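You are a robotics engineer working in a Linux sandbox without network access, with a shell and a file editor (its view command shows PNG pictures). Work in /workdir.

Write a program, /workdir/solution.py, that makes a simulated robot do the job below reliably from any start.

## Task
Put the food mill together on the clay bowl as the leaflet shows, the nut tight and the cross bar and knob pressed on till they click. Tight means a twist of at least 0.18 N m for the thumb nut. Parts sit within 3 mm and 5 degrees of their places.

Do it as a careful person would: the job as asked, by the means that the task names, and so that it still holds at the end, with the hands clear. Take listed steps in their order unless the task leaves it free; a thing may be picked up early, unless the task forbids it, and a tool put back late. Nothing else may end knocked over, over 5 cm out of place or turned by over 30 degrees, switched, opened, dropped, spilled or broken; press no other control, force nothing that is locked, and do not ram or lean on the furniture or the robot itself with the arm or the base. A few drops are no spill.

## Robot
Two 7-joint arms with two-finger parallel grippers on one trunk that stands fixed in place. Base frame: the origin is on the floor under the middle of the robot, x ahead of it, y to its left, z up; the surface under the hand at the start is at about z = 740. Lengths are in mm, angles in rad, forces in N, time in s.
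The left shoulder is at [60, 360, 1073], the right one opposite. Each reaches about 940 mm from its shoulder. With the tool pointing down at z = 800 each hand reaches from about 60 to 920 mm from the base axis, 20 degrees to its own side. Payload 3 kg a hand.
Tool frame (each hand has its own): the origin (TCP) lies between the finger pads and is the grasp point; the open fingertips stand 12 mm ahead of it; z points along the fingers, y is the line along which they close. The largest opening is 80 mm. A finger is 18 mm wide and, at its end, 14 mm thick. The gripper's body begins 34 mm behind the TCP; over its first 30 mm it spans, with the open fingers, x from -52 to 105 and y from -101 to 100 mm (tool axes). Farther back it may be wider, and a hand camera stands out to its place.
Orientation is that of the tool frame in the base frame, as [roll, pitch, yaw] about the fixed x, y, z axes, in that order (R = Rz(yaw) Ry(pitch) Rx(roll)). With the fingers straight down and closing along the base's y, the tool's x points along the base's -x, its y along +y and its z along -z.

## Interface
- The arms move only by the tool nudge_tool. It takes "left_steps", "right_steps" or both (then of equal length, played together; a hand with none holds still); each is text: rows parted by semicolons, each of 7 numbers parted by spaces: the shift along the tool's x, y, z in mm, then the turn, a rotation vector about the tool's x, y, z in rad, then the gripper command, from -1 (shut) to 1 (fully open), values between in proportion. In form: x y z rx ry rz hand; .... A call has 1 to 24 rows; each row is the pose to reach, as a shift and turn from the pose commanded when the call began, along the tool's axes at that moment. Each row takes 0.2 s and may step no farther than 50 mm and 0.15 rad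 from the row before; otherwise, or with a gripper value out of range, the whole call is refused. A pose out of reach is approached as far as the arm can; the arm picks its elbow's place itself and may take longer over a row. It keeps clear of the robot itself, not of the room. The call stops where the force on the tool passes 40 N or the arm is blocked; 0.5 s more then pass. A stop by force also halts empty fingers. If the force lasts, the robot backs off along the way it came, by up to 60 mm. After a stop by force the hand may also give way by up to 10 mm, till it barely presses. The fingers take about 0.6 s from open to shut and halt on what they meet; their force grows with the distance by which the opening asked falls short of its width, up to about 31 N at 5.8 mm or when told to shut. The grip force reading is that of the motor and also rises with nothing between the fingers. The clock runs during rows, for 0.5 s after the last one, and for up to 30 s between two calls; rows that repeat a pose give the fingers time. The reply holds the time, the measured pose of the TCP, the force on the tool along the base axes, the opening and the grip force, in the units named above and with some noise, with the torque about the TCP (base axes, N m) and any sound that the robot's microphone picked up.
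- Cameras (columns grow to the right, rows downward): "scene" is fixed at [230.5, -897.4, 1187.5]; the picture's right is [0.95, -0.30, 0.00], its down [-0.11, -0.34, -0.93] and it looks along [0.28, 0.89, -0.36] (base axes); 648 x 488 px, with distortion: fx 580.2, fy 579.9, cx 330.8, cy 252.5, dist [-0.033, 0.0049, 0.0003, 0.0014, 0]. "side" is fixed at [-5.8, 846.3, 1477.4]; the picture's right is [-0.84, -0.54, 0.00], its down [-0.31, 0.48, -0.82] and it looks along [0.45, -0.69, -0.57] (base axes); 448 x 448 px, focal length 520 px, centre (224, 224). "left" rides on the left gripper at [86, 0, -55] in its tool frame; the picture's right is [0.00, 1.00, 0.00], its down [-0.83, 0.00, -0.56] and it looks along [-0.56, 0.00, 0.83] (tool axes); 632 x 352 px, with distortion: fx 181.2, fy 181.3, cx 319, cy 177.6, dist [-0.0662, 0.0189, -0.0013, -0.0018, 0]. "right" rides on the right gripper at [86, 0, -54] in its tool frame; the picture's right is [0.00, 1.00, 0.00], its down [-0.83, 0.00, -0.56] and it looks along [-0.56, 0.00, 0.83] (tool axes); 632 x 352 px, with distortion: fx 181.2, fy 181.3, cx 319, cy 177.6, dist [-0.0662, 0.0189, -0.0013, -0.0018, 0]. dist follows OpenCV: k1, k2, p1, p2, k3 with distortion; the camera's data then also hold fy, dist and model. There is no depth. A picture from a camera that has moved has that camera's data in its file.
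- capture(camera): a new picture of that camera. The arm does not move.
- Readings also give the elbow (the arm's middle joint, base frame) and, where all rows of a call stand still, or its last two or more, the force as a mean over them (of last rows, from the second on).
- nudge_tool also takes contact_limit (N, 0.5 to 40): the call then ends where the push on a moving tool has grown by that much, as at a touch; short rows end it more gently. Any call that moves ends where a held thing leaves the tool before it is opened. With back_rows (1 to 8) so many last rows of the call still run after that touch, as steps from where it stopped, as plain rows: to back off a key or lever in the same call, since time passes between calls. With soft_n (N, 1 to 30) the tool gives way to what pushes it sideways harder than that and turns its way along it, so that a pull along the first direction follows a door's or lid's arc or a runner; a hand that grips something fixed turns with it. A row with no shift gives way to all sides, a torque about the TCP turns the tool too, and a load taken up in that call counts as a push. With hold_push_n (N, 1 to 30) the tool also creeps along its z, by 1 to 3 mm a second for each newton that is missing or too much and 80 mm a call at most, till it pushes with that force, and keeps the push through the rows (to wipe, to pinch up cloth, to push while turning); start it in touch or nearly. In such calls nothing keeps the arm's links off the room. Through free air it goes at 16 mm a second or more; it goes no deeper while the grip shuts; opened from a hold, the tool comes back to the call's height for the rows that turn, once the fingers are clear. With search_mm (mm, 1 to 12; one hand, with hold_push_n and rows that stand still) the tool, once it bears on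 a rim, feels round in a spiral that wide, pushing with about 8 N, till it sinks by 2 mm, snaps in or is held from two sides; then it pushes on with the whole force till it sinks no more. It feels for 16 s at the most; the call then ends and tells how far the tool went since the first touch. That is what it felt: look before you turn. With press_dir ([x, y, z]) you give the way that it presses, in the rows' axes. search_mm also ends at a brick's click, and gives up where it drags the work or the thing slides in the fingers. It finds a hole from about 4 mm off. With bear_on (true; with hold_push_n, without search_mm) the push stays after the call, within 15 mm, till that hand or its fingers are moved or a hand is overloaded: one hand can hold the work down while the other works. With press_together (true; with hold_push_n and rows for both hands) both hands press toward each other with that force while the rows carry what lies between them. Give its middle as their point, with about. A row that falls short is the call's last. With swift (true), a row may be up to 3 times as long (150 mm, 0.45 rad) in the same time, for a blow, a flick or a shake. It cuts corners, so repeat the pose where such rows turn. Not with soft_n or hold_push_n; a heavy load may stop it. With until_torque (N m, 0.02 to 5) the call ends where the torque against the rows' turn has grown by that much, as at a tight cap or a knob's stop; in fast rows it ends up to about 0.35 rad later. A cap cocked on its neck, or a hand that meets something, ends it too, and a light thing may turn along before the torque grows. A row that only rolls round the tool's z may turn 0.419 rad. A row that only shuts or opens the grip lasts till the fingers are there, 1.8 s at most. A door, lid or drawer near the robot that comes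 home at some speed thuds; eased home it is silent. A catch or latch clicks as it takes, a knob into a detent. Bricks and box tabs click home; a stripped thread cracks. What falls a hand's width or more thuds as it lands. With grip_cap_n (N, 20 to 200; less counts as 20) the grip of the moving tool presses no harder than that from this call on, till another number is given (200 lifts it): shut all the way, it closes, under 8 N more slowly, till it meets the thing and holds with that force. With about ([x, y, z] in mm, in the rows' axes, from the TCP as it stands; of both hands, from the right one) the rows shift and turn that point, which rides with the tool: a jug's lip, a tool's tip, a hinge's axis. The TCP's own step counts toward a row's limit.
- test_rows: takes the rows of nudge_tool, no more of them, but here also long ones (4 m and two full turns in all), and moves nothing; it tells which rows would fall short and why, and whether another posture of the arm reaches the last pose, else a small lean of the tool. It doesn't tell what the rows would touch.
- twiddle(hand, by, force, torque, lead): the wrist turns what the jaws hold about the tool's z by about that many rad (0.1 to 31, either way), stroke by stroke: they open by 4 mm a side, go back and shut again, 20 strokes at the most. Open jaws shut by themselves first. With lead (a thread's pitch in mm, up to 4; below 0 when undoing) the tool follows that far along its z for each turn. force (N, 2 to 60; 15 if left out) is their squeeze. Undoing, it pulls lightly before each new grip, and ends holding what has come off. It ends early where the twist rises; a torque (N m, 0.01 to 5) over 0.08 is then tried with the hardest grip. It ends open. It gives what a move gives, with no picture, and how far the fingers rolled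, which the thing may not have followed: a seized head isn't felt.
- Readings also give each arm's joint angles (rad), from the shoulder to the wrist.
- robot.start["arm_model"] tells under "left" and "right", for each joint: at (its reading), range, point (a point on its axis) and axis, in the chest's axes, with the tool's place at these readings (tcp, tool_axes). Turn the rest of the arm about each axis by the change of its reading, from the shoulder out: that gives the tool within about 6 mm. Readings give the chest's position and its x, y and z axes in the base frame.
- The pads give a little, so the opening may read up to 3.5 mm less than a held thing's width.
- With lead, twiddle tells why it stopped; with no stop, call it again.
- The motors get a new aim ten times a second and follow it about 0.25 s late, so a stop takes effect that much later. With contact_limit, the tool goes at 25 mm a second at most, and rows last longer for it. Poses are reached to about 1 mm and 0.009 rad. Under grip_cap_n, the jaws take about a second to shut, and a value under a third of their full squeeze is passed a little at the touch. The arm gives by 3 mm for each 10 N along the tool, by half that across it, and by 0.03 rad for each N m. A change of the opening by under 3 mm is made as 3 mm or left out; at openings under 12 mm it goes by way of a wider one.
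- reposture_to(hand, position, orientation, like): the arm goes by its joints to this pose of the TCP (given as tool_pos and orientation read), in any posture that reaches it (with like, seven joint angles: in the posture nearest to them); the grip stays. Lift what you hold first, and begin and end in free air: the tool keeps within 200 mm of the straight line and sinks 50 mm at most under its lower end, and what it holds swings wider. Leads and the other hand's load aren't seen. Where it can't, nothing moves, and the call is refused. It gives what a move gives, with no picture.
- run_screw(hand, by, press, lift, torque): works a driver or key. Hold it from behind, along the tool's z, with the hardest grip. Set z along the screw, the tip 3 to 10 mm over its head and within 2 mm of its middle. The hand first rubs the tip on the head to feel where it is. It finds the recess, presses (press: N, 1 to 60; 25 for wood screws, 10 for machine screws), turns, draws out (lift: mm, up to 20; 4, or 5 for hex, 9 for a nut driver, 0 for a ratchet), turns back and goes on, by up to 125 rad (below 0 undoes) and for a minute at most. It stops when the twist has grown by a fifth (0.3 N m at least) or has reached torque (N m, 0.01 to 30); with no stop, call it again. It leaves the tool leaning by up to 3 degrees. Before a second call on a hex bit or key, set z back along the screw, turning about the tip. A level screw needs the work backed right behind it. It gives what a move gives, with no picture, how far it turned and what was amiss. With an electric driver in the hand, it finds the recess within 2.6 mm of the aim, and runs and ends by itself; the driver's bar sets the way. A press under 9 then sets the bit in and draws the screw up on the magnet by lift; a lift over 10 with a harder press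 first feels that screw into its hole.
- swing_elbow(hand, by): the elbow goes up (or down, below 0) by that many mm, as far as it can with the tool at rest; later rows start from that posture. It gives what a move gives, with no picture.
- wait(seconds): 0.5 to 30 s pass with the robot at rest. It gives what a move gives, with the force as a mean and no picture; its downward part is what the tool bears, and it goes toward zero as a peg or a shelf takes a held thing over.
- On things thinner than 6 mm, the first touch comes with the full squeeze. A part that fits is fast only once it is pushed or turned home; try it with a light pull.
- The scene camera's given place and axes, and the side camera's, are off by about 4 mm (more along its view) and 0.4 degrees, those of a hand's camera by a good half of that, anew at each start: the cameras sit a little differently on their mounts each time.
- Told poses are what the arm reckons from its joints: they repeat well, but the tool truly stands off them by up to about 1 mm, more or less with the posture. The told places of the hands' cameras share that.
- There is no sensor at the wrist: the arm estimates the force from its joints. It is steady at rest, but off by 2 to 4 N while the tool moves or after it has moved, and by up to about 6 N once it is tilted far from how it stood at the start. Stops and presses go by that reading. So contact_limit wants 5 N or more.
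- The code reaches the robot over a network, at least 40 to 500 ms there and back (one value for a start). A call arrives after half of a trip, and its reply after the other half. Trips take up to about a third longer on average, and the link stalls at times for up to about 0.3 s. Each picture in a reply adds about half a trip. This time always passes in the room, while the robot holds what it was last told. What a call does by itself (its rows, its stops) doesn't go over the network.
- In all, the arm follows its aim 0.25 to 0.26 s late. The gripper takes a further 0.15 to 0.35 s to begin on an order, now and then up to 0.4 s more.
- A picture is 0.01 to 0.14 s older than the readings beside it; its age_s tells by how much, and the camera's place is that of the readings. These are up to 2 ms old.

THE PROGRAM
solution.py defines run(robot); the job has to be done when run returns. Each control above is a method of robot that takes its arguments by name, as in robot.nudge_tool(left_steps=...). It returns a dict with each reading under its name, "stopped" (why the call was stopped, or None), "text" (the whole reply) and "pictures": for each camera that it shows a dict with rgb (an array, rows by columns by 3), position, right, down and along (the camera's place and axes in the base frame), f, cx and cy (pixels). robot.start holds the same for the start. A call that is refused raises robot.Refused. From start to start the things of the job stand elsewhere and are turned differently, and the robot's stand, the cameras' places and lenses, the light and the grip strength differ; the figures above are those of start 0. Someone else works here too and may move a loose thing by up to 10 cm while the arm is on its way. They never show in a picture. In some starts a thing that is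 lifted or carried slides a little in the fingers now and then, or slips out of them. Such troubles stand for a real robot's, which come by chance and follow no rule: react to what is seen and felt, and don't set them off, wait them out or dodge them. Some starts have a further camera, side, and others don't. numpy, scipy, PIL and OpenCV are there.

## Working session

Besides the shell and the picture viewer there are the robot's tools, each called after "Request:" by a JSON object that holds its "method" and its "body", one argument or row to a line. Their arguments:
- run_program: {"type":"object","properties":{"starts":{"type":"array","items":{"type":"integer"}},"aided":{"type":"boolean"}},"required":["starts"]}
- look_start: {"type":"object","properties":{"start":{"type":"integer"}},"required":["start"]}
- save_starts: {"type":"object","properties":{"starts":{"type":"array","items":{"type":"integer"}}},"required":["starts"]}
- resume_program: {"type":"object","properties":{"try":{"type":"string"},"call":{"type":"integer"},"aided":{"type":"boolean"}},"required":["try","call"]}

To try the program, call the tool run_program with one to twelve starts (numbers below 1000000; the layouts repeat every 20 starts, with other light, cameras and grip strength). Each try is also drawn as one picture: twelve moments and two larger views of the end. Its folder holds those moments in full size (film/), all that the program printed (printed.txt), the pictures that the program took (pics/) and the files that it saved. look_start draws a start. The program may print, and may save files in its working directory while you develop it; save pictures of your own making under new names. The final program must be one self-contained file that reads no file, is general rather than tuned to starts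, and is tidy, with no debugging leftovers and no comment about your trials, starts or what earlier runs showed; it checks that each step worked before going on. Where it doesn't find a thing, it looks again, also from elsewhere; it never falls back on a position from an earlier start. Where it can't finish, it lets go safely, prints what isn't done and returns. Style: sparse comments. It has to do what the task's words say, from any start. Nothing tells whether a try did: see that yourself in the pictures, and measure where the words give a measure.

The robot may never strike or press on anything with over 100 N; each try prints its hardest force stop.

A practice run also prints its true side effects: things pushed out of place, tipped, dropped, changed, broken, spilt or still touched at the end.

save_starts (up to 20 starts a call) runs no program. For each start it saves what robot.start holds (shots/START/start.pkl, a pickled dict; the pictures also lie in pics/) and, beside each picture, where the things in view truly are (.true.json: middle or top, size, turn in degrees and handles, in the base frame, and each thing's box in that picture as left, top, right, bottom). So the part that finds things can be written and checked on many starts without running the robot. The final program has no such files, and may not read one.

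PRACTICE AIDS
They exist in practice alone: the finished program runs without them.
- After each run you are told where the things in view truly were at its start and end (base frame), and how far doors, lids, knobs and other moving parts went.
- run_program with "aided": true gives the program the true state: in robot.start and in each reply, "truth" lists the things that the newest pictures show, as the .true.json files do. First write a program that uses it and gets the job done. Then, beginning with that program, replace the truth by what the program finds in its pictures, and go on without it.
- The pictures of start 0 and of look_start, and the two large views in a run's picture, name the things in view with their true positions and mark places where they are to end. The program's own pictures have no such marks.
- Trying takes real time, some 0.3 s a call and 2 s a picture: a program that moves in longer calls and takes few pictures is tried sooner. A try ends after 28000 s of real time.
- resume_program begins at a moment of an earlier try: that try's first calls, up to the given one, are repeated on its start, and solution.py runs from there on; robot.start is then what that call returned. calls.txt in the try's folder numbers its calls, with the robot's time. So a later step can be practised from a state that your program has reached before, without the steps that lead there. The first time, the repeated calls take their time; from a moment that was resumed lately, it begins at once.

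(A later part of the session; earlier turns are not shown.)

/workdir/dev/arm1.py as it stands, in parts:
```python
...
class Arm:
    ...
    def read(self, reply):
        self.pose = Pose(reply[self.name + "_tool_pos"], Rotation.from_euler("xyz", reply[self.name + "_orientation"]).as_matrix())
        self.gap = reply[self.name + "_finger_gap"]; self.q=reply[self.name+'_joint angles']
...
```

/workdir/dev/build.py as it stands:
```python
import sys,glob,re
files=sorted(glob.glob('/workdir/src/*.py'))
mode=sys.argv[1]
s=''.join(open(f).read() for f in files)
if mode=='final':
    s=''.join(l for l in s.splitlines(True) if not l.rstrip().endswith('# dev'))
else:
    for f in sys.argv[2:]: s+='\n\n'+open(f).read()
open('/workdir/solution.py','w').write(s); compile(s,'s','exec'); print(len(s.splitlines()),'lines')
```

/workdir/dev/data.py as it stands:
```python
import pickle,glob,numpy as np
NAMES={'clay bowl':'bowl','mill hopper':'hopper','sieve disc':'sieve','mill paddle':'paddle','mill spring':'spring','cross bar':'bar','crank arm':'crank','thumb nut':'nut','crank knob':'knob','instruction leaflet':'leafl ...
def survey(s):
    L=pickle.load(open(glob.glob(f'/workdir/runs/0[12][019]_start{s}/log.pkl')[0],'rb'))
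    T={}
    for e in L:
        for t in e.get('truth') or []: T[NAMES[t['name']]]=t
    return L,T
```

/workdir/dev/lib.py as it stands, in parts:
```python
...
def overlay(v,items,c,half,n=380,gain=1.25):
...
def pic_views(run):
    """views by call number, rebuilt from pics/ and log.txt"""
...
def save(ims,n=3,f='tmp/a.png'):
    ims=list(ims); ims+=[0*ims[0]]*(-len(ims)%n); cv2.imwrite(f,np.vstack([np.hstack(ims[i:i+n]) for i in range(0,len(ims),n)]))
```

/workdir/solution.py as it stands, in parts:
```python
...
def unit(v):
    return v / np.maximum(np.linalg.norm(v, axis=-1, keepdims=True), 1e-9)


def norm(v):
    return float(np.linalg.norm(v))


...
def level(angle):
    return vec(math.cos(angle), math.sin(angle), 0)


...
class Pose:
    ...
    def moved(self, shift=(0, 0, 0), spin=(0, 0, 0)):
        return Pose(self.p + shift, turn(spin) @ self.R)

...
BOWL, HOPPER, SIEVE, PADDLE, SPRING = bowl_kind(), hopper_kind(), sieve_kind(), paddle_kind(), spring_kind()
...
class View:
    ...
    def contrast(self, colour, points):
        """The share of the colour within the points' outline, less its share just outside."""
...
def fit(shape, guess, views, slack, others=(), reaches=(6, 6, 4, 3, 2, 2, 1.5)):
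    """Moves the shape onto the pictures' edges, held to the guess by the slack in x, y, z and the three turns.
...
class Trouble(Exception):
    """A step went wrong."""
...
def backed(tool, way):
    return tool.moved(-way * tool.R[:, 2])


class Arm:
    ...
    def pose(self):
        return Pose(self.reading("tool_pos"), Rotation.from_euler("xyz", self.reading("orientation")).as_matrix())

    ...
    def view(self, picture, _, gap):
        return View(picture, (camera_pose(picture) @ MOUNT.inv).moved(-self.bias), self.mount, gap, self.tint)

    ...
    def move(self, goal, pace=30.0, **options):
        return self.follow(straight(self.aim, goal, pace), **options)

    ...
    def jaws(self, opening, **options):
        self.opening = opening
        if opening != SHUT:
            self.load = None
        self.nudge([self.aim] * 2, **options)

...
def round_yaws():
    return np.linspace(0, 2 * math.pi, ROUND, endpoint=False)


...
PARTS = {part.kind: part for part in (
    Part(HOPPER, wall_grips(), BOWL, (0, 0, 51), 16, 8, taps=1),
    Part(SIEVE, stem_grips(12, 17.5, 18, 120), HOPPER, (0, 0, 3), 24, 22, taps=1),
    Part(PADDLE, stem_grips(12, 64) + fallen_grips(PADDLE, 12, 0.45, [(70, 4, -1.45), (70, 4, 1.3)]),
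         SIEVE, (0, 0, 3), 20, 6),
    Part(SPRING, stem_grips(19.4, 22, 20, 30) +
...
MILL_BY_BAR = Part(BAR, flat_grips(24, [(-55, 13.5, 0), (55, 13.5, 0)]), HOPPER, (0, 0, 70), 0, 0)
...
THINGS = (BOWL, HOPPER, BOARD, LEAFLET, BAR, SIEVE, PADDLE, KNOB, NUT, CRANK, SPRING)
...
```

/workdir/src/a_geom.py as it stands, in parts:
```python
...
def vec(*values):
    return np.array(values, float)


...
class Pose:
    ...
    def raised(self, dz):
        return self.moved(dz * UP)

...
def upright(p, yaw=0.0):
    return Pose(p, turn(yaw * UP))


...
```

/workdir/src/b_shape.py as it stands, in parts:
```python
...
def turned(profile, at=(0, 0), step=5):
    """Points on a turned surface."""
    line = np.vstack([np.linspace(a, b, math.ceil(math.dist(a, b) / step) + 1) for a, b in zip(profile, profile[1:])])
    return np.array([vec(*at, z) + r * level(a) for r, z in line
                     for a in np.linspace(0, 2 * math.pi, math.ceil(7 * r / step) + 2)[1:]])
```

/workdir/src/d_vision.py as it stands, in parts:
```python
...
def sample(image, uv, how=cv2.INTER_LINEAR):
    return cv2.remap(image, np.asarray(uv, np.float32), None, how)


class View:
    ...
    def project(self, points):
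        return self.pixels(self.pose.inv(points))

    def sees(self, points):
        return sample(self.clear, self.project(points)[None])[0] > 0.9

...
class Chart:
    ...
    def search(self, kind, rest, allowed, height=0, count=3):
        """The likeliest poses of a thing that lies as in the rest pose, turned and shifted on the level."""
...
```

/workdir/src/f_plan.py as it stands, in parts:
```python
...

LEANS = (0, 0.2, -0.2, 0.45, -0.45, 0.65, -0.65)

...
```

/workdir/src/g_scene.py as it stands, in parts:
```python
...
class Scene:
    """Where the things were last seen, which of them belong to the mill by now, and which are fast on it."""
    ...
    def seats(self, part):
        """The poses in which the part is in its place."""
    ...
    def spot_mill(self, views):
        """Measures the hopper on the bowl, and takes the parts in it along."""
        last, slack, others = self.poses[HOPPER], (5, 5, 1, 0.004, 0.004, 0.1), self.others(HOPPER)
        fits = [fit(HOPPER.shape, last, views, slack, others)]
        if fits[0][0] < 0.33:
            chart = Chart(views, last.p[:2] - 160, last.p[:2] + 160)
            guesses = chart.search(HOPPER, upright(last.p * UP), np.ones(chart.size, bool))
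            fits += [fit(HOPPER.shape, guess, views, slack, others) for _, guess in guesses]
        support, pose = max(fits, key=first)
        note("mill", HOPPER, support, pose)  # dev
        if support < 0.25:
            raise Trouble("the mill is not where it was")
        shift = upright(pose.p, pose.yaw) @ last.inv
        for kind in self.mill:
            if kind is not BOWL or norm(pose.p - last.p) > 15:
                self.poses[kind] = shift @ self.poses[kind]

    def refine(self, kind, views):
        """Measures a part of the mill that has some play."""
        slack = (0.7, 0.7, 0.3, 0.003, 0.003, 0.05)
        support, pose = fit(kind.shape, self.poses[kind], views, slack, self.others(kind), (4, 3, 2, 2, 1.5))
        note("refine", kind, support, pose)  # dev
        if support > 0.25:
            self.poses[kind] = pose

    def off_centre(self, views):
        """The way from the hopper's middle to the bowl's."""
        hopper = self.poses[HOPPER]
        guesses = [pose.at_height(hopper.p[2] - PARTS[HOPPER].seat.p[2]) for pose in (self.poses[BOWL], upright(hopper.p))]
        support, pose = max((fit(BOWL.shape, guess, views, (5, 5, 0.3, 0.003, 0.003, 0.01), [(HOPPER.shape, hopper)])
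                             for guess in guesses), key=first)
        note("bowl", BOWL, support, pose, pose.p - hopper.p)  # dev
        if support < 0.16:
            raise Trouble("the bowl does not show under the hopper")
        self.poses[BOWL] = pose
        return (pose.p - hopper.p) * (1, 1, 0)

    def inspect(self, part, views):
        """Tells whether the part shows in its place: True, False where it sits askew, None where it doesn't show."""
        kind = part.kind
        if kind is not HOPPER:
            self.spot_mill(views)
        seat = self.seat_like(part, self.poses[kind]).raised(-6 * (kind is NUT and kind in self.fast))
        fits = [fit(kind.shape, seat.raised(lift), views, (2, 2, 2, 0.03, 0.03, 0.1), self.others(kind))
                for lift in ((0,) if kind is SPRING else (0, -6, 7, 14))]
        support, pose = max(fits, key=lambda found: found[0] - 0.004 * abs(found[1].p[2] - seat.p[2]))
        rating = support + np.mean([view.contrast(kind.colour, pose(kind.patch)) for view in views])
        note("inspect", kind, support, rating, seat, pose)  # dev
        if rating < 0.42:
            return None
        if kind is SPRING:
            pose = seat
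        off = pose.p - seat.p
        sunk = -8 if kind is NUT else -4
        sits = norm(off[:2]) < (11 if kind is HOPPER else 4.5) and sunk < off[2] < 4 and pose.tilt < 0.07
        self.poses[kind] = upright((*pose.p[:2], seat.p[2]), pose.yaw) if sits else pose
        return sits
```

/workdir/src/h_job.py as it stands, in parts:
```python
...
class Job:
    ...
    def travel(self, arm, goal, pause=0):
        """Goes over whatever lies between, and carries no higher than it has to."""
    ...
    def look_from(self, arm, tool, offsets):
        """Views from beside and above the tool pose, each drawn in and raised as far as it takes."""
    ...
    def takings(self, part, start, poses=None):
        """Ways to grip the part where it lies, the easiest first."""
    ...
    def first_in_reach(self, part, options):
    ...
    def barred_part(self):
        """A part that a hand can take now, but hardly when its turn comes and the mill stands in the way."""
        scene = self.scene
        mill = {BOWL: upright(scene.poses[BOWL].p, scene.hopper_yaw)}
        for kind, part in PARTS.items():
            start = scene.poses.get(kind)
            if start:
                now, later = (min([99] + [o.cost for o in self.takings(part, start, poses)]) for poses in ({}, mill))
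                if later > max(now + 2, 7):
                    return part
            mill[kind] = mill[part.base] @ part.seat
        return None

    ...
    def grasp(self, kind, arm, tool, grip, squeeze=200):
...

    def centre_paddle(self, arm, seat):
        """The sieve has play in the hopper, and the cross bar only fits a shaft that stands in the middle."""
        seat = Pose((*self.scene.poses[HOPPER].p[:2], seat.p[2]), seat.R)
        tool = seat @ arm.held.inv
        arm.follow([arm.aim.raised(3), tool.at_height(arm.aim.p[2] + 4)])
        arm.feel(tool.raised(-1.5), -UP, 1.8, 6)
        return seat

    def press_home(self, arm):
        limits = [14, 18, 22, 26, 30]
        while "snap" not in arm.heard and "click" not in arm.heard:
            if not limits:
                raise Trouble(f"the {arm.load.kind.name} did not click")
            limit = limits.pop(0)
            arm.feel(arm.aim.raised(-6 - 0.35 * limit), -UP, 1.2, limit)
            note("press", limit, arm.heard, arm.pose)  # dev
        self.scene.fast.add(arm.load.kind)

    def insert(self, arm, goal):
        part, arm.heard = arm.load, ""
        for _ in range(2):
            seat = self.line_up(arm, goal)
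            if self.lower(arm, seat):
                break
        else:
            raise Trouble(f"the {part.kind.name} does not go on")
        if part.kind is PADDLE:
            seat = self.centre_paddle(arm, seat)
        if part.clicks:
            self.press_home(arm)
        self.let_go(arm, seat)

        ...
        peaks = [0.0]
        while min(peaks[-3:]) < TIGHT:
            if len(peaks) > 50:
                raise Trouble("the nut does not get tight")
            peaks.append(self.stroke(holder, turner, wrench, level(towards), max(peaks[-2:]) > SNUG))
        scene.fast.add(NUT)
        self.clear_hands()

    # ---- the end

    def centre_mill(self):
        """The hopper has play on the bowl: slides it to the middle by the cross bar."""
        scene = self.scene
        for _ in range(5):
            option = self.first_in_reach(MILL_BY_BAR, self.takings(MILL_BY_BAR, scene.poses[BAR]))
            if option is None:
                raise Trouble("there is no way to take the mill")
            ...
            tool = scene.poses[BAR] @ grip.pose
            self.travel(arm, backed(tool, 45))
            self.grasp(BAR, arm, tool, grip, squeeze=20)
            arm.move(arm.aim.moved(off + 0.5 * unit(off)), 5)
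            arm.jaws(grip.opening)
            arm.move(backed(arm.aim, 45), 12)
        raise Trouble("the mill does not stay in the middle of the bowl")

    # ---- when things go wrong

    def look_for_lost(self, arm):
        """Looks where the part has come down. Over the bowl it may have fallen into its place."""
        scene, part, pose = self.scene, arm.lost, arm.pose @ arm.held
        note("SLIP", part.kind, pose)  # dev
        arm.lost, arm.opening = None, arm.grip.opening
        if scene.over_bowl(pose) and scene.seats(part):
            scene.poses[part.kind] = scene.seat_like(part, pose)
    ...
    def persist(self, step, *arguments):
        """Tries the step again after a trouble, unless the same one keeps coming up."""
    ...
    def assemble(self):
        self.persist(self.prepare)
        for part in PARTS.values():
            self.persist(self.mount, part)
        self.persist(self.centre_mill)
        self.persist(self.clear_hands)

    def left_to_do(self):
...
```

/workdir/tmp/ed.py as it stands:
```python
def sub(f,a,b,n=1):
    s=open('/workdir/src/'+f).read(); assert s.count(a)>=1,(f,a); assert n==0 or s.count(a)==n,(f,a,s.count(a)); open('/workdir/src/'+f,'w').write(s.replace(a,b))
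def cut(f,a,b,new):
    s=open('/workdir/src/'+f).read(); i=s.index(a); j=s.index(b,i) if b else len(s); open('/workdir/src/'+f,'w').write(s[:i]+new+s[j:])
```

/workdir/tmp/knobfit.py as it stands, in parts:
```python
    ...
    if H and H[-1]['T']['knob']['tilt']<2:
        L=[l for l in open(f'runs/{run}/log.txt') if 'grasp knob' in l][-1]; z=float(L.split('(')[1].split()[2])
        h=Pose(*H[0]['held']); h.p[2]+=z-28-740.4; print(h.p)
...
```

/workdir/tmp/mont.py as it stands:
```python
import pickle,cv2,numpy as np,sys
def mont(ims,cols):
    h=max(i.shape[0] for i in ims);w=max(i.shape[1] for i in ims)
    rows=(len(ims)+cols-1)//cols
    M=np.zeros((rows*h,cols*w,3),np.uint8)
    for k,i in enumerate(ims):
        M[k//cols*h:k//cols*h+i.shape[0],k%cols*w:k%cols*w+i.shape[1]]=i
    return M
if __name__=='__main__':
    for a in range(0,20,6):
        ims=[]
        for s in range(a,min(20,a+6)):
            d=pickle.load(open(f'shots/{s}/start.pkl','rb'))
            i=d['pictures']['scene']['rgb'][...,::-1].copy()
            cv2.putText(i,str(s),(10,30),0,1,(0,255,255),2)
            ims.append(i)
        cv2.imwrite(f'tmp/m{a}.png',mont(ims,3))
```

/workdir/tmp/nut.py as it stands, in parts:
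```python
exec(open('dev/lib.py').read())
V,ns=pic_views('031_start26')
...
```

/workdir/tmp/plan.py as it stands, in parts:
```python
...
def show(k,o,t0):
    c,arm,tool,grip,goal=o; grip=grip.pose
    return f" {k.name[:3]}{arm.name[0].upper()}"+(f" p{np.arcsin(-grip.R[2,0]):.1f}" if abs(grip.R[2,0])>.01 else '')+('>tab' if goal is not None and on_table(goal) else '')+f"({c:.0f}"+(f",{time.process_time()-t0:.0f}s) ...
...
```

```bash
cd /workdir && python3 - <<'E'
exec(open('tmp/ed.py').read())
sub('f_plan.py','LEANS = (0, 0.2, -0.2, 0.45, -0.45, 0.65, -0.65)','LEANS = (0, 0.2, -0.2, 0.45, -0.45, 0.6, -0.6, 0.72, -0.72)')
sub('h_job.py','''                now, later = (min([99] + [o.cost for o in self.takings(part, start, poses)]) for poses in ({}, mill))
''','''                now, later = (np.mean(([o.cost for o in self.takings(part, start, poses)] + [20] * 5)[:5])
                              for poses in ({}, mill))
''')
E
(timeout 560 python3 tmp/plan.py 0 1 2 3 4 5 6 7 8 9 > tmp/d1.txt 2>&1 & timeout 560 python3 tmp/plan.py 10 11 12 13 14 15 16 17 18 19 > tmp/d2.txt 2>&1; wait; cat tmp/d1.txt tmp/d2.txt)
```

```text
0 yaw 285 28s: hopL(2) sieR(4) padR(4) sprL(3) barR(3) craR>tab(6,12s) craR(2) nutR(2) knoR(2) mill barL(2)
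1 yaw 105 44s: hopL(3) sieR(4) padL(4) sprR(3) barL(3) craR(3) nutR(2) knoR(3) mill barR(2)
2 yaw 255 23s: BARRED craL p-0.2>tab(7,4s) yaw 90 25s: hopL(3) sieR(4) padR(4) sprR(3) barL(3) craR(2) nutR(2) knoR p-0.5(5) mill barR(1)
3 yaw 285 17s: hopL(4) sieL(4) padL p-0.2(5) sprL(3) barL p0.2(4) craL(4) nutR p0.2(4) knoR p0.2(3) mill barL(1)
4 yaw 255 10s: hopL(3) sieL(5) padR p0.2(6) sprL p-1.2>tab(7,6s) sprL(3) barL(3) craR p0.2(4) nutL p0.2(4) knoR(3) mill barL(1)
5 yaw 105 39s: hopL(2) sieR(4) padR(4) sprR p0.2(5) barL(3) craL(2) nutR(2) knoR(2) mill barR(1)
6 yaw 300 23s: BARRED padL p-0.6>tab(12,8s) yaw 105 39s: hopL(2) sieL(4) padL(4) sprR(3) barR(3) craR p-0.5(7) nutR(2) knoR(2) mill barR(2)
7 yaw 255 7s: hopL(4) sieL(5) padL(5) sprL(3) barR p0.2(6) craL p-0.5(6) nutR p0.2(4) knoR(3) mill barL(2)
8 yaw 105 25s: hopL(3) sieR(4) padR(4) sprL(3) barR(3) craR(2) nutL(2) knoR(2) mill barR(1)
9 yaw 270 17s: hopL(3) sieL(5) padR(4) sprL(3) barL(5) craL(3) nutR(2) knoR(2) mill barL(1)
10 yaw 270 18s: hopL(3) sieR(7) padL(4) sprL(3) barL p0.2(3) craL(2) nutL(2) knoL(2) mill barL(1)
11 yaw 90 28s: hopL(3) sieR(4) padR(4) sprR(3) barL(3) craL p0.2(5) nutR p0.2(4) knoR(2) mill barR(1)
12 yaw 270 26s: hopL(3) sieL(5) padR(4) sprR(3) barL(3) craR(3) nutR(2) knoR(2) mill barL(1)
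13 yaw 255 24s: hopL(3) sieL(4) padL(4) sprR p0.2(4) barL(4) craL(2) nutL(2) knoR(2) mill barL(1)
14 yaw 270 50s: hopL(3) sieR(4) padL(4) sprR(4) barR(3) craL(2) nutR(2) knoR(2) mill barL(1)
15 yaw 105 43s: hopL(3) sieL(4) padR(4) sprR p0.2(3,2s) barR(3) craR(2) nutR(2) knoL(2) mill barR(1)
16 yaw 90 27s: hopL(3) sieR(4) padR(4) sprL(3) barL(3) craR(2) nutR(2) knoR(2) mill barR(1)
17 yaw 270 23s: hopL(3) sieL(4) padL(4) sprL(3) barL p0.2(3) craR>tab(7,13s) craL(2) nutR(3) knoL(2,2s) mill barL(1)
18 yaw 285 22s: hopL(3) sieL(4) padL(4) sprL(3) barL(3) craR(3) nutR(2) knoR(2) mill barL(2)
19 yaw 270 16s: hopL(3) sieL(4) padL(5) sprL(3) barL(3) craR(3) nutR(3) knoR(2) mill barL(1)
```

```bash
cd /workdir && for r in runs/03[01]_*; do echo $r; grep -v '^      \.' $r/log.txt | grep -B1 -E "inspect paddle|refine paddle" | grep -E "mill|paddle" | python3 -c "
import sys,re,numpy as np
o=[]
for l in sys.stdin:
    v=re.findall(r'\((-?[\d.]+) (-?[\d.]+) ',l.split('TRUE')[0])
    if not v: continue
    p=np.array(v[-1],float)
    if 'mill' in l: m=p
    else: o.append('%.1f,%.1f'%tuple(p-m))
print('  ',' | '.join(o))"; echo "   bar taps: $(grep -c 'down bar' $r/log.txt) crank $(grep -c 'down crank' $r/log.txt) nut $(grep -c 'down nut' $r/log.txt) knob $(grep -c 'down knob' $r/log.txt) pad $(grep -c 'down paddle' $r/log.txt)";  grep "inspect" $r/log.txt | awk '{printf "%s %s/%s  ",substr($4,1,3),$5,$6} END{print ""}'; done
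```

```text
runs/030_start1
   -1.0,-0.4 | -0.6,-0.5 | -0.8,-0.8 | -0.8,-0.8 | -0.9,0.0
   bar taps: 2 crank 2 nut 1 knob 1 pad 1
hop 0.70/1.46  sie 0.55/0.51  pad 0.60/0.60  spr 0.41/0.74  bar 0.54/1.41  cra 0.54/0.83  nut 0.57/1.44  nut 0.74/1.59  kno 0.62/1.48  
runs/030_start24
   0.2,-0.4 | 0.1,-0.1 | 0.0,0.2 | 0.0,-0.3 | -0.1,-0.2
   bar taps: 1 crank 1 nut 1 knob 1 pad 1
hop 0.70/1.43  sie 0.71/0.62  pad 0.44/0.47  spr 0.54/0.87  bar 0.55/1.33  cra 0.48/0.75  nut 0.69/1.55  nut 0.68/1.56  kno 0.51/1.06  
runs/030_start26
   -0.4,1.0 | -0.5,1.3 | -1.1,2.0 | -0.5,0.8 | -0.8,1.2
   bar taps: 11 crank 1 nut 1 knob 0 pad 1
hop 0.61/1.11  sie 0.69/0.65  pad 0.63/0.62  spr 0.60/0.95  bar 0.54/1.37  cra 0.62/0.92  nut 0.71/1.53  nut 0.72/1.57  
runs/030_start33
   
   bar taps: 0 crank 0 nut 0 knob 0 pad 0

runs/031_start0
   0.7,-0.1 | 0.6,-0.4 | 0.5,-0.7 | 0.5,-0.8 | 0.4,-0.8
   bar taps: 1 crank 1 nut 1 knob 1 pad 1
hop 0.68/1.30  sie 0.66/0.64  pad 0.58/0.58  spr 0.58/0.92  bar 0.53/1.30  cra 0.58/0.63  nut 0.64/1.47  nut 0.80/1.66  nut 0.79/1.65  kno 0.50/1.22  
runs/031_start16
   0.0,-1.5 | 0.2,-1.5 | 0.1,-1.8 | -0.4,-0.6 | -0.3,-0.4
   bar taps: 1 crank 1 nut 1 knob 1 pad 1
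hop 0.72/1.37  sie 0.70/0.58  pad 0.55/0.57  spr 0.49/0.79  bar 0.63/1.50  cra 0.55/0.84  nut 0.68/1.39  nut 0.75/1.61  kno 0.67/1.51  
runs/031_start26
   0.1,1.5 | 0.0,1.6 | -0.5,1.8 | 0.3,0.7 | 0.3,0.3
   bar taps: 17 crank 1 nut 0 knob 0 pad 1
hop 0.69/1.15  sie 0.77/0.72  pad 0.68/0.67  spr 0.57/0.92  bar 0.65/1.45  cra 0.67/0.84  
runs/031_start33
   0.3,-0.3 | 0.4,-0.1 | -0.2,-1.5 | -0.7,-0.2 | -0.6,-0.5
   bar taps: 1 crank 1 nut 1 knob 1 pad 1
hop 0.57/1.16  sie 0.64/0.47  pad 0.47/0.48  spr 0.38/0.74  bar 0.57/1.37  cra 0.62/0.83  nut 0.61/1.37  nut 0.64/1.50  kno 0.61/1.34  
runs/031_start35
   0.3,-0.3 | 0.4,-0.4 | 0.2,-0.4 | 0.3,-0.4 | 0.1,0.5
   bar taps: 1 crank 1 nut 1 knob 1 pad 1
hop 0.63/1.42  sie 0.62/0.49  pad 0.64/0.64  spr 0.40/0.83  bar 0.59/1.42  cra 0.61/0.73  nut 0.70/1.52  nut 0.68/1.53  kno 0.35/1.10  
```

```bash
cd /workdir && for r in runs/03[01]_*; do echo $r; grep -v '^      \.' $r/log.txt | grep -A30 -E "inspect knob" | grep -E "bowl|grasp|mill" | cut -c1-150; done
```

```text
runs/030_start1
 947.6 #574 mill hopper 0.36 (519.3 186.0 792.4 y103.8 t0.4,-0.0)  TRUE(520.9 186.0 791 y105 t0)
 947.6 #574 bowl bowl 0.25 (522.5 184.6 741.3 y0.0 t0.2,-0.2) [3.17 -1.39 -51.09]  TRUE(524.0 185.0 740 y-94 t0)
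 952.5 #578 grasp bar (532.8 132.0 875.9 y103.9 t-0.0,-0.0)  TRUE(520.0 186.0 861 y-76 t0)
 966.7 #590 mill hopper 0.37 (521.9 184.0 792.5 y104.0 t0.5,0.0)  TRUE(523.9 184.0 791 y105 t0)
 966.7 #590 bowl bowl 0.26 (522.2 184.9 741.4 y0.0 t0.2,-0.3) [0.33 0.86 -51.07]  TRUE(524.0 185.0 740 y-94 t0)
runs/030_start24
 979.8 #610 mill hopper 0.56 (689.8 171.0 791.1 y-106.0 t-0.0,0.0)  TRUE(689.9 170.3 791 y-106 t0)
 979.8 #610 bowl bowl 0.34 (689.0 173.5 740.0 y-0.0 t0.0,-0.2) [-0.75 2.45 -51.07]  TRUE(689.0 173.0 740 y-177 t0)
 985.3 #614 grasp bar (704.8 224.4 874.6 y-105.7 t-0.0,-0.0)  TRUE(690.0 171.0 861 y-106 t0)
 999.2 #626 mill hopper 0.54 (688.9 173.6 790.9 y-105.7 t-0.0,0.1)  TRUE(689.1 174.0 791 y-105 t0)
 999.2 #626 bowl bowl 0.33 (689.1 173.0 739.9 y-0.0 t0.0,0.0) [0.23 -0.61 -51.06]  TRUE(689.0 173.0 740 y-177 t0)
runs/030_start26
runs/030_start33
runs/031_start0
 850.9 #551 mill hopper 0.55 (465.0 94.5 791.8 y-73.2 t-0.0,-0.2)  TRUE(465.6 93.4 791 y-73 t0)
 850.9 #551 bowl bowl 0.42 (462.1 95.7 740.7 y0.2 t0.0,-0.2) [-2.90 1.23 -51.09]  TRUE(462.0 95.0 740 y-90 t0)
 855.3 #555 grasp bar (449.1 146.8 875.3 y-73.3 t-0.0,-0.0)  TRUE(465.0 94.0 861 y-73 t0)
 869.5 #567 mill hopper 0.52 (461.8 95.6 791.7 y-73.2 t0.1,-0.1)  TRUE(462.6 95.4 791 y-73 t0)
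 869.5 #567 bowl bowl 0.42 (462.1 95.4 740.6 y-0.0 t0.0,0.0) [0.25 -0.19 -51.10]  TRUE(462.0 95.0 740 y-90 t0)
runs/031_start16
 874.9 #556 mill hopper 0.55 (549.6 21.6 791.8 y89.0 t-0.1,0.1)  TRUE(549.5 22.7 791 y89 t0)
 874.9 #556 bowl bowl 0.39 (551.3 22.3 740.7 y0.0 t0.2,0.0) [1.69 0.71 -51.03]  TRUE(551.0 23.0 740 y-175 t0)
 878.6 #559 grasp bar (548.6 -33.8 875.3 y89.3 t-0.0,-0.0)  TRUE(549.0 22.0 861 y-91 t0)
 893.4 #571 mill hopper 0.55 (551.1 22.6 791.6 y89.3 t-0.1,-0.0)  TRUE(550.5 23.0 791 y90 t0)
 893.4 #571 bowl bowl 0.39 (551.2 22.3 740.6 y0.0 t0.2,0.0) [0.10 -0.36 -51.01]  TRUE(551.0 23.0 740 y-175 t0)
runs/031_start26
runs/031_start33
1089.4 #578 mill hopper 0.51 (672.8 132.4 792.8 y-108.5 t-0.3,-0.0)  TRUE(671.4 132.9 791 y-108 t0)
1089.4 #578 bowl bowl 0.32 (675.0 136.4 741.6 y-0.0 t-0.5,-0.0) [2.12 4.02 -51.12]  TRUE(674.0 137.0 740 y-91 t0)
1095.7 #582 grasp bar (689.7 185.2 876.3 y-108.0 t-0.0,-0.0)  TRUE(672.0 132.0 861 y-108 t0)
1114.2 #594 mill hopper 0.29 (674.4 133.1 790.2 y-109.2 t-0.1,0.0)  TRUE(674.4 136.9 791 y-108 t0)
1114.2 #594 bowl bowl 0.32 (675.4 136.5 739.2 y-0.0 t-0.5,-0.0) [0.97 3.35 -51.00]  TRUE(674.0 137.0 740 y-91 t0)
1122.7 #598 grasp bar (692.0 185.6 873.7 y-108.7 t-0.0,-0.0)  TRUE(675.0 136.0 861 y-108 t0)
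1141.1 #610 mill hopper 0.45 (677.3 140.0 792.5 y-110.1 t-0.3,0.1)  TRUE(676.2 140.2 791 y-109 t0)
1141.1 #610 bowl bowl 0.33 (675.2 136.6 741.4 y-0.0 t-0.5,0.0) [-2.13 -3.44 -51.05]  TRUE(674.0 137.0 740 y-91 t0)
1146.7 #613 grasp bar (695.7 192.3 876.0 y-109.6 t-0.0,-0.0)  TRUE(676.0 140.0 861 y-108 t0)
1164.7 #625 mill hopper 0.46 (675.8 136.2 792.6 y-111.2 t-0.3,0.0)  TRUE(674.2 136.2 791 y-109 t0)
1164.7 #625 bowl bowl 0.31 (675.3 136.5 741.5 y-0.0 t-0.5,0.0) [-0.57 0.29 -51.06]  TRUE(674.0 137.0 740 y-91 t0)
runs/031_start35
 839.4 #536 mill hopper 0.55 (570.0 45.2 792.0 y102.9 t-0.0,0.0)  TRUE(569.6 45.4 791 y103 t0)
 839.4 #536 bowl bowl 0.42 (571.5 41.9 741.0 y-0.0 t0.2,-0.3) [1.53 -3.25 -51.01]  TRUE(572.0 41.0 740 y-95 t0)
 843.7 #540 grasp bar (582.1 -8.7 875.5 y102.9 t-0.0,-0.0)  TRUE(570.0 45.0 861 y-77 t0)
 857.4 #552 mill hopper 0.52 (571.6 41.8 792.0 y103.2 t-0.0,0.0)  TRUE(571.8 41.7 791 y104 t0)
 857.4 #552 bowl bowl 0.42 (571.9 41.3 741.0 y-0.0 t-0.0,-0.0) [0.34 -0.47 -51.00]  TRUE(572.0 41.0 740 y-95 t0)
```

```bash
cd /workdir && cat > tmp/absent.py <<'E'
exec(open('dev/lib.py').read())
import re
def note(tag,k,*a):
    if tag=='inspect': R[:]=a[:2]
R=[]
K={k.name:k for k in THINGS}; order=list(PARTS)
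for run in sys.argv[1:]:
    V,ns=pic_views(run); sc=Scene(); sc.mill=[BOWL]; out=run[4:]+': '
    for l in open(f'runs/{run}/log.txt'):
        m=re.search(r'#(\d+) inspect (\w+) ([\d.]+) ([\d.]+) .*? \(([-\d. ]+) y([-\d.]+) t[^)]*\)  TRUE',l)
        if not m or m[2]=='knob': continue
        k=K[m[2]]
        if k in sc.mill: continue
        sc.poses[k]=upright(list(map(float,m[5].split())),np.radians(float(m[6])))
        if k is HOPPER: sc.poses[BOWL]=sc.poses[k].raised(-51)
        sc.mill.append(k); n=int(m[1]); i=ns.index(n); views=[V(ns[i-1]),V(n)]
        nx=PARTS[order[order.index(k)+1]]; sc.poses[nx.kind]=sc.seats(nx)[0]
        keep=dict(sc.poses); sc.inspect(nx,views); sc.poses=keep; del sc.poses[nx.kind]
        out+=f'{nx.kind.name[:3]} {R[0]:.2f}/{R[1]:.2f}  '
    print(out,flush=True)
E
python3 tmp/absent.py 030_start1 030_start24 030_start26 031_start0 031_start16 031_start26 031_start33 031_start35
```

```text
start1: sie 0.48/0.32  pad 0.19/0.19  spr 0.30/0.36  bar 0.11/0.10  cra 0.35/-0.01  nut 0.22/0.22  kno 0.15/0.19  
start24: sie 0.44/0.18  pad 0.18/0.11  spr 0.14/0.20  bar 0.15/0.14  cra 0.26/-0.20  nut 0.07/0.07  kno 0.11/-0.01  
start26: sie 0.41/-0.01  pad 0.18/0.19  spr 0.30/0.45  bar 0.19/0.19  cra 0.18/-0.29  nut 0.21/0.21  kno 0.15/0.14  
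start0: sie 0.48/0.26  pad 0.19/0.19  spr 0.36/0.26  bar 0.14/0.12  cra 0.18/-0.26  nut 0.09/0.09  kno 0.17/-0.06  
start16: sie 0.47/0.14  pad 0.22/0.19  spr 0.26/0.22  bar 0.13/0.11  cra 0.26/-0.16  nut 0.19/0.19  kno 0.10/0.19  
start26: sie 0.41/0.07  pad 0.19/0.20  spr 0.32/0.44  bar 0.15/0.15  cra 0.19/-0.23  nut 0.11/0.11  
start33: sie 0.33/0.11  pad 0.16/0.05  spr 0.18/0.17  bar 0.15/0.15  cra 0.27/-0.16  nut 0.18/0.18  kno 0.17/0.16  
start35: sie 0.46/0.14  pad 0.18/0.08  spr 0.25/0.12  bar 0.17/0.17  cra 0.44/0.08  nut 0.22/0.22  kno 0.11/0.00  
```

```bash
cd /workdir && cat > tmp/sv.py <<'E'
exec(open('dev/lib.py').read())
import re
ims=[]
for run in sys.argv[1:]:
    V,ns=pic_views(run); out=run[4:]+': '
    for l in open(f'runs/{run}/log.txt'):
        m=re.search(r'#(\d+) inspect (\w+) ([\d.]+) ([\d.]+) .*? \(([-\d. ]+) y([-\d.]+) t[^)]*\)  TRUE',l)
        if not m or m[2] not in ('hopper','sieve'): continue
        p=vec(*map(float,m[5].split())); n=int(m[1]); i=ns.index(n); views=[V(ns[i-1]),V(n)]
        pts=turned([(10,3),(44,3)])+p
        sh=np.mean([sample(v.colours[...,:6].copy(),v.project(pts[v.sees(pts)])[None])[0].mean(0) for v in views],0)
        out+=f'{m[2][:3]} {sh} '
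        if len(ims)<8: ims.append(overlay(views[0],[],p,90,300))
    print(out,flush=True)
save(ims,4)
E
python3 tmp/sv.py 030_start1 031_start33 031_start35 030_start24 030_start26 031_start0 031_start16 031_start26
```

```text
start1: hop [0.   0.12 0.   0.   0.08 0.8 ] sie [0.11 0.88 0.   0.   0.   0.  ] 
start33: hop [0.   0.03 0.   0.   0.03 0.93] sie [0.26 0.74 0.   0.   0.   0.  ] 
start35: hop [0.   0.02 0.   0.   0.04 0.94] sie [0.22 0.78 0.   0.   0.   0.  ] 
start24: hop [0.   0.1  0.   0.   0.07 0.83] sie [0.15 0.84 0.   0.   0.01 0.  ] 
start26: hop [0.   0.01 0.   0.   0.04 0.95] sie [0.06 0.94 0.   0.   0.   0.  ] 
start0: hop [0.   0.02 0.   0.   0.04 0.94] sie [0.07 0.93 0.   0.   0.   0.  ] 
start16: hop [0.   0.05 0.   0.   0.09 0.86] sie [0.22 0.78 0.   0.   0.   0.  ] 
start26: hop [0.   0.02 0.   0.   0.05 0.93] sie [0.06 0.93 0.   0.   0.   0.  ] 
```

View /workdir/tmp/a.png

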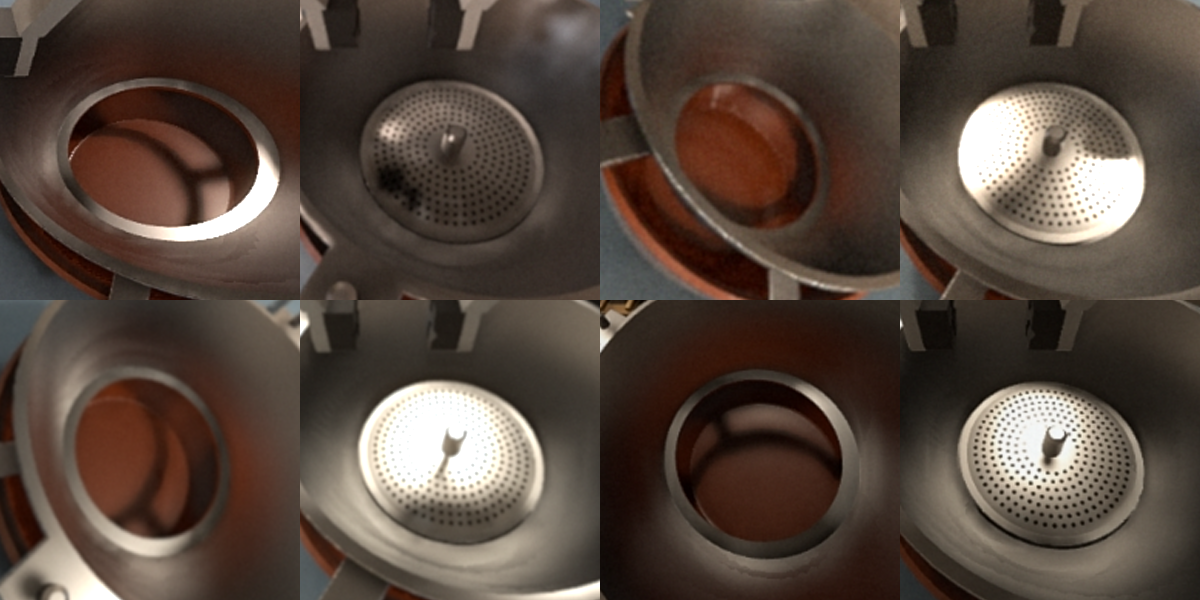

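```bash
cd /workdir && python3 - <<'E'
exec(open('tmp/ed.py').read())
sub('g_scene.py','''        rating = support + np.mean([view.contrast(kind.colour, pose(kind.patch)) for view in views])
''','''        colour, sign = ("clay", -1) if kind is SIEVE else (kind.colour, 1)
        rating = support + sign * np.mean([view.contrast(colour, pose(kind.patch)) for view in views])
''')
sub('g_scene.py','if rating < 0.42:','if rating < (0.57 if kind is SPRING else 0.33):')
sub('g_scene.py','''        """Tells whether the part shows in its place: True, False where it sits askew, None where it doesn't show."""
''','''        """Tells whether the part shows in its place: True, False where it sits askew, None where it doesn't show.

        The sieve, steel in steel, shows by hiding the bowl's clay.
        """
''')
sub('g_scene.py','''        if fits[0][0] < 0.33:
''','''        if fits[0][0] < 0.42:
            fits += [fit(HOPPER.shape, last.moved(4 * level(a)), views, slack, others) for a in round_yaws()[::4]]
        if max(fits, key=first)[0] < 0.33:
''')
cut('g_scene.py','    def off_centre(self, views):','        guesses = [pose.at_height','''    def paddle_off_centre(self, views):
        """The way from the paddle's shaft to the hopper's middle."""
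        self.refine(PADDLE, views)
        return (self.poses[HOPPER].p - self.poses[PADDLE].p) * (1, 1, 0)

    def mill_off_centre(self, views):
        """The way from the hopper's middle to the bowl's."""
        hopper = self.poses[HOPPER]
''')
cut('h_job.py','    def centre_paddle(self, arm, seat):','    def press_home','')
sub('h_job.py','''        if part.kind is PADDLE:
            seat = self.centre_paddle(arm, seat)
''','')
cut('h_job.py','    # ---- the end','    # ---- when things go wrong','''    # ---- taking up play

    def centre(self, part, riders, offsets, off_centre, enough):
        """Slides the part, and the riders with it, to the middle of what bears them. Tells whether they got there."""
        scene, kind = self.scene, part.kind
        for _ in range(5):
            option = self.first_in_reach(part, self.takings(part, scene.poses[kind]))
            if option is None:
                break
            _, arm, tool, grip, _ = option
            arm.opening = grip.opening
            views = self.look_from(arm, Pose(scene.poses[kind](kind.middle), tool.R), offsets)
            scene.spot_mill(views)
            off = off_centre(views)
            note("off", kind, off)  # dev
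            if norm(off) < enough:
                return True
            tool = scene.poses[kind] @ grip.pose
            self.travel(arm, backed(tool, 45))
            self.grasp(kind, arm, tool, grip, squeeze=20)
            arm.move(arm.aim.moved(off + 0.4 * unit(off)), 5)
            scene.poses.update({rider: scene.poses[rider].moved(off) for rider in riders})
            arm.jaws(grip.opening)
            arm.move(backed(arm.aim, 45), 12)
        return False

    def centre_paddle(self):
        """The sieve has play in the hopper, and the cross bar goes on best over a shaft that stands in the middle."""
        self.centre(PARTS[PADDLE], (SIEVE, PADDLE), ((40, 80), (-40, 80), (0, 70)), self.scene.paddle_off_centre, 1.0)

    def centre_mill(self):
        if not self.centre(MILL_BY_BAR, PARTS, ((-110, 76), (110, 76), (0, 76)), self.scene.mill_off_centre, 1.4):
            raise Trouble("the mill can't be set in the middle of the bowl")
        self.centred = True

''')
sub('h_job.py','''            self.persist(self.mount, part)
''','''            self.persist(self.mount, part)
            if part.kind is PADDLE:
                self.persist(self.centre_paddle)
''')
E
python3 dev/build.py dev dev/hooks.py && wc solution.py
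```

```text
1849 lines
 1849 10762 90190 solution.py
```

Request:
{"method": "run_program", "body": {
  "starts": [26,46,42,47,57],
  "aided": true
}}

```text
start 26: the program ran to its end; ended at 898 s after 561 calls; force stops 0; side effects: none; picture: runs/032_start26/film.png
truly, at the start (base frame, mm): clay bowl middle [638.0, 16.0, 781.0], turned -89.0 degrees; mill hopper middle [621.0, 342.0, 780.0], turned -151.0 degrees; sieve disc middle [466.0, 51.0, 750.0], turned 180.0 degrees; mill paddle middle [868.0, 27.0, 786.0], turned 151.0 degrees; mill spring middle [683.0, -313.0, 757.0], turned -28.0 degrees; crank arm middle [687.0, -136.0, 753.0], turned -23.0 degrees; cross bar middle [541.0, -214.0, 759.0], turned -85.0 degrees; thumb nut middle [797.0, -389.0, 747.0], turned -118.0 degrees; crank knob middle [677.0, -433.0, 759.0], turned 36.0 degrees; wide drying board middle [503.0, -238.0, 748.0], turned -85.0 degrees
truly, at the end (base frame, mm): clay bowl middle [638.0, 17.0, 781.0], turned -89.0 degrees; mill hopper middle [679.0, 27.0, 832.0], turned 104.0 degrees; sieve disc middle [637.0, 17.0, 805.0], turned 74.0 degrees; mill paddle middle [637.0, 17.0, 843.0], turned -86.0 degrees; mill spring middle [637.0, 16.0, 843.0], turned 63.0 degrees; crank arm middle [630.0, 50.0, 884.0], turned 101.0 degrees; cross bar middle [638.0, 16.0, 865.0], turned -76.0 degrees; thumb nut middle [637.0, 17.0, 887.0], turned -160.0 degrees; crank knob middle [623.0, 83.0, 898.0], turned 140.0 degrees
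The food mill stands assembled on the bowl.
cpu 154

start 46: the program ran to its end; ended at 1086 s after 642 calls; force stops 0; side effects: none; picture: runs/032_start46/film.png
truly, at the start (base frame, mm): clay bowl middle [638.0, 16.0, 781.0], turned -89.0 degrees; mill hopper middle [621.0, 342.0, 780.0], turned -151.0 degrees; sieve disc middle [466.0, 51.0, 750.0], turned 180.0 degrees; mill paddle middle [868.0, 27.0, 786.0], turned 151.0 degrees; mill spring middle [683.0, -313.0, 757.0], turned -28.0 degrees; crank arm middle [687.0, -136.0, 753.0], turned -23.0 degrees; cross bar middle [541.0, -214.0, 759.0], turned -85.0 degrees; thumb nut middle [797.0, -389.0, 747.0], turned -118.0 degrees; crank knob middle [677.0, -433.0, 759.0], turned 36.0 degrees; wide drying board middle [503.0, -238.0, 748.0], turned -85.0 degrees
truly, at the end (base frame, mm): clay bowl middle [638.0, 16.0, 781.0], turned -89.0 degrees; mill hopper middle [681.0, 30.0, 832.0], turned 104.0 degrees; sieve disc middle [639.0, 20.0, 805.0], turned 73.0 degrees; mill paddle middle [639.0, 20.0, 843.0], turned -82.0 degrees; mill spring middle [639.0, 20.0, 843.0], turned 99.0 degrees; crank arm middle [631.0, 53.0, 884.0], turned 103.0 degrees; cross bar middle [640.0, 20.0, 865.0], turned -76.0 degrees; thumb nut middle [639.0, 20.0, 887.0], turned -128.0 degrees; crank knob middle [623.0, 86.0, 898.0], turned 140.0 degrees
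Trying again: the spring slipped out of the fingers.
Trying again: the crank slipped out of the fingers.
Trying again: the nut slipped out of the fingers.
The food mill stands assembled on the bowl.
cpu 178

start 42: the program ran to its end; ended at 1037 s after 646 calls; force stops 0; side effects: none; picture: runs/032_start42/film.png
truly, at the start (base frame, mm): clay bowl middle [533.0, 32.0, 781.0], turned -88.0 degrees; mill hopper middle [698.0, 329.0, 780.0], turned -163.0 degrees; sieve disc middle [342.0, 299.0, 750.0], turned 175.0 degrees; mill paddle middle [348.0, 7.0, 786.0], turned 25.0 degrees; mill spring middle [420.0, -395.0, 757.0], turned -95.0 degrees; crank arm middle [676.0, -19.0, 753.0], turned 95.0 degrees; cross bar middle [437.0, -202.0, 759.0], turned -88.0 degrees; thumb nut middle [537.0, -308.0, 747.0], turned 138.0 degrees; crank knob middle [326.0, -454.0, 759.0], turned -103.0 degrees; wide drying board middle [398.0, -223.0, 748.0], turned -88.0 degrees; instruction leaflet middle [747.0, -328.0, 873.0], turned -100.0 degrees
truly, at the end (base frame, mm): clay bowl middle [526.0, 48.0, 781.0], turned -93.0 degrees; mill hopper middle [566.0, 43.0, 832.0], turned 79.0 degrees; sieve disc middle [524.0, 51.0, 805.0], turned -115.0 degrees; mill paddle middle [525.0, 50.0, 843.0], turned -112.0 degrees; mill spring middle [525.0, 51.0, 843.0], turned -24.0 degrees; crank arm middle [533.0, 83.0, 884.0], turned 76.0 degrees; cross bar middle [524.0, 51.0, 865.0], turned -101.0 degrees; thumb nut middle [525.0, 50.0, 887.0], turned 62.0 degrees; crank knob middle [541.0, 116.0, 898.0], turned 81.0 degrees
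Trying again: the sieve slipped out of the fingers.
Trying again: the nut is not on its stud.
The food mill stands assembled on the bowl.
cpu 151

start 47: the program ran to its end; ended at 964 s after 600 calls; force stops 0; side effects: none; picture: runs/032_start47/film.png
truly, at the start (base frame, mm): clay bowl middle [768.0, 62.0, 781.0], turned 75.0 degrees; mill hopper middle [763.0, 316.0, 780.0], turned 91.0 degrees; sieve disc middle [518.0, 347.0, 750.0], turned 114.0 degrees; mill paddle middle [549.0, 24.0, 786.0], turned -145.0 degrees; mill spring middle [464.0, -89.0, 757.0], turned -70.0 degrees; crank arm middle [481.0, -165.0, 758.0], turned 39.0 degrees; cross bar middle [614.0, -241.0, 759.0], turned -88.0 degrees; thumb nut middle [795.0, -233.0, 747.0], turned 22.0 degrees; crank knob middle [777.0, -354.0, 759.0], turned -71.0 degrees; wide drying board middle [575.0, -262.0, 748.0], turned -88.0 degrees
truly, at the end (base frame, mm): clay bowl middle [768.0, 62.0, 781.0], turned 75.0 degrees; mill hopper middle [728.0, 74.0, 832.0], turned -107.0 degrees; sieve disc middle [768.0, 62.0, 805.0], turned 35.0 degrees; mill paddle middle [768.0, 62.0, 843.0], turned -115.0 degrees; mill spring middle [769.0, 62.0, 843.0], turned 172.0 degrees; crank arm middle [758.0, 29.0, 884.0], turned -108.0 degrees; cross bar middle [769.0, 61.0, 865.0], turned 73.0 degrees; thumb nut middle [768.0, 61.0, 887.0], turned -114.0 degrees; crank knob middle [748.0, -3.0, 898.0], turned -44.0 degrees
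Trying again: the bar did not click.
The food mill stands assembled on the bowl.
cpu 99

start 57: the program ran to its end; ended at 964 s after 551 calls; force stops 0; side effects: none; picture: runs/032_start57/film.png
truly, at the start (base frame, mm): clay bowl middle [590.0, 163.0, 781.0], turned -91.0 degrees; mill hopper middle [599.0, 508.0, 780.0], turned -136.0 degrees; sieve disc middle [487.0, 384.0, 750.0], turned -83.0 degrees; mill paddle middle [626.0, -8.0, 786.0], turned -90.0 degrees; mill spring middle [376.0, -90.0, 764.0], turned -143.0 degrees; crank arm middle [480.0, -266.0, 753.0], turned -170.0 degrees; cross bar middle [450.0, -87.0, 759.0], turned -88.0 degrees; thumb nut middle [688.0, -145.0, 747.0], turned 94.0 degrees; crank knob middle [539.0, -122.0, 759.0], turned 106.0 degrees; instruction leaflet middle [839.0, -101.0, 873.0], turned -95.0 degrees; wide drying board middle [411.0, -108.0, 748.0], turned -88.0 degrees
truly, at the end (base frame, mm): clay bowl middle [590.0, 163.0, 781.0], turned -91.0 degrees; mill hopper middle [545.0, 160.0, 832.0], turned -89.0 degrees; sieve disc middle [588.0, 160.0, 805.0], turned -145.0 degrees; mill paddle middle [588.0, 160.0, 843.0], turned -99.0 degrees; mill spring middle [588.0, 160.0, 843.0], turned -168.0 degrees; crank arm middle [587.0, 126.0, 884.0], turned -91.0 degrees; cross bar middle [588.0, 161.0, 865.0], turned -89.0 degrees; thumb nut middle [588.0, 160.0, 887.0], turned -86.0 degrees; crank knob middle [587.0, 92.0, 898.0], turned 17.0 degrees
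The food mill stands assembled on the bowl.
cpu 132
```

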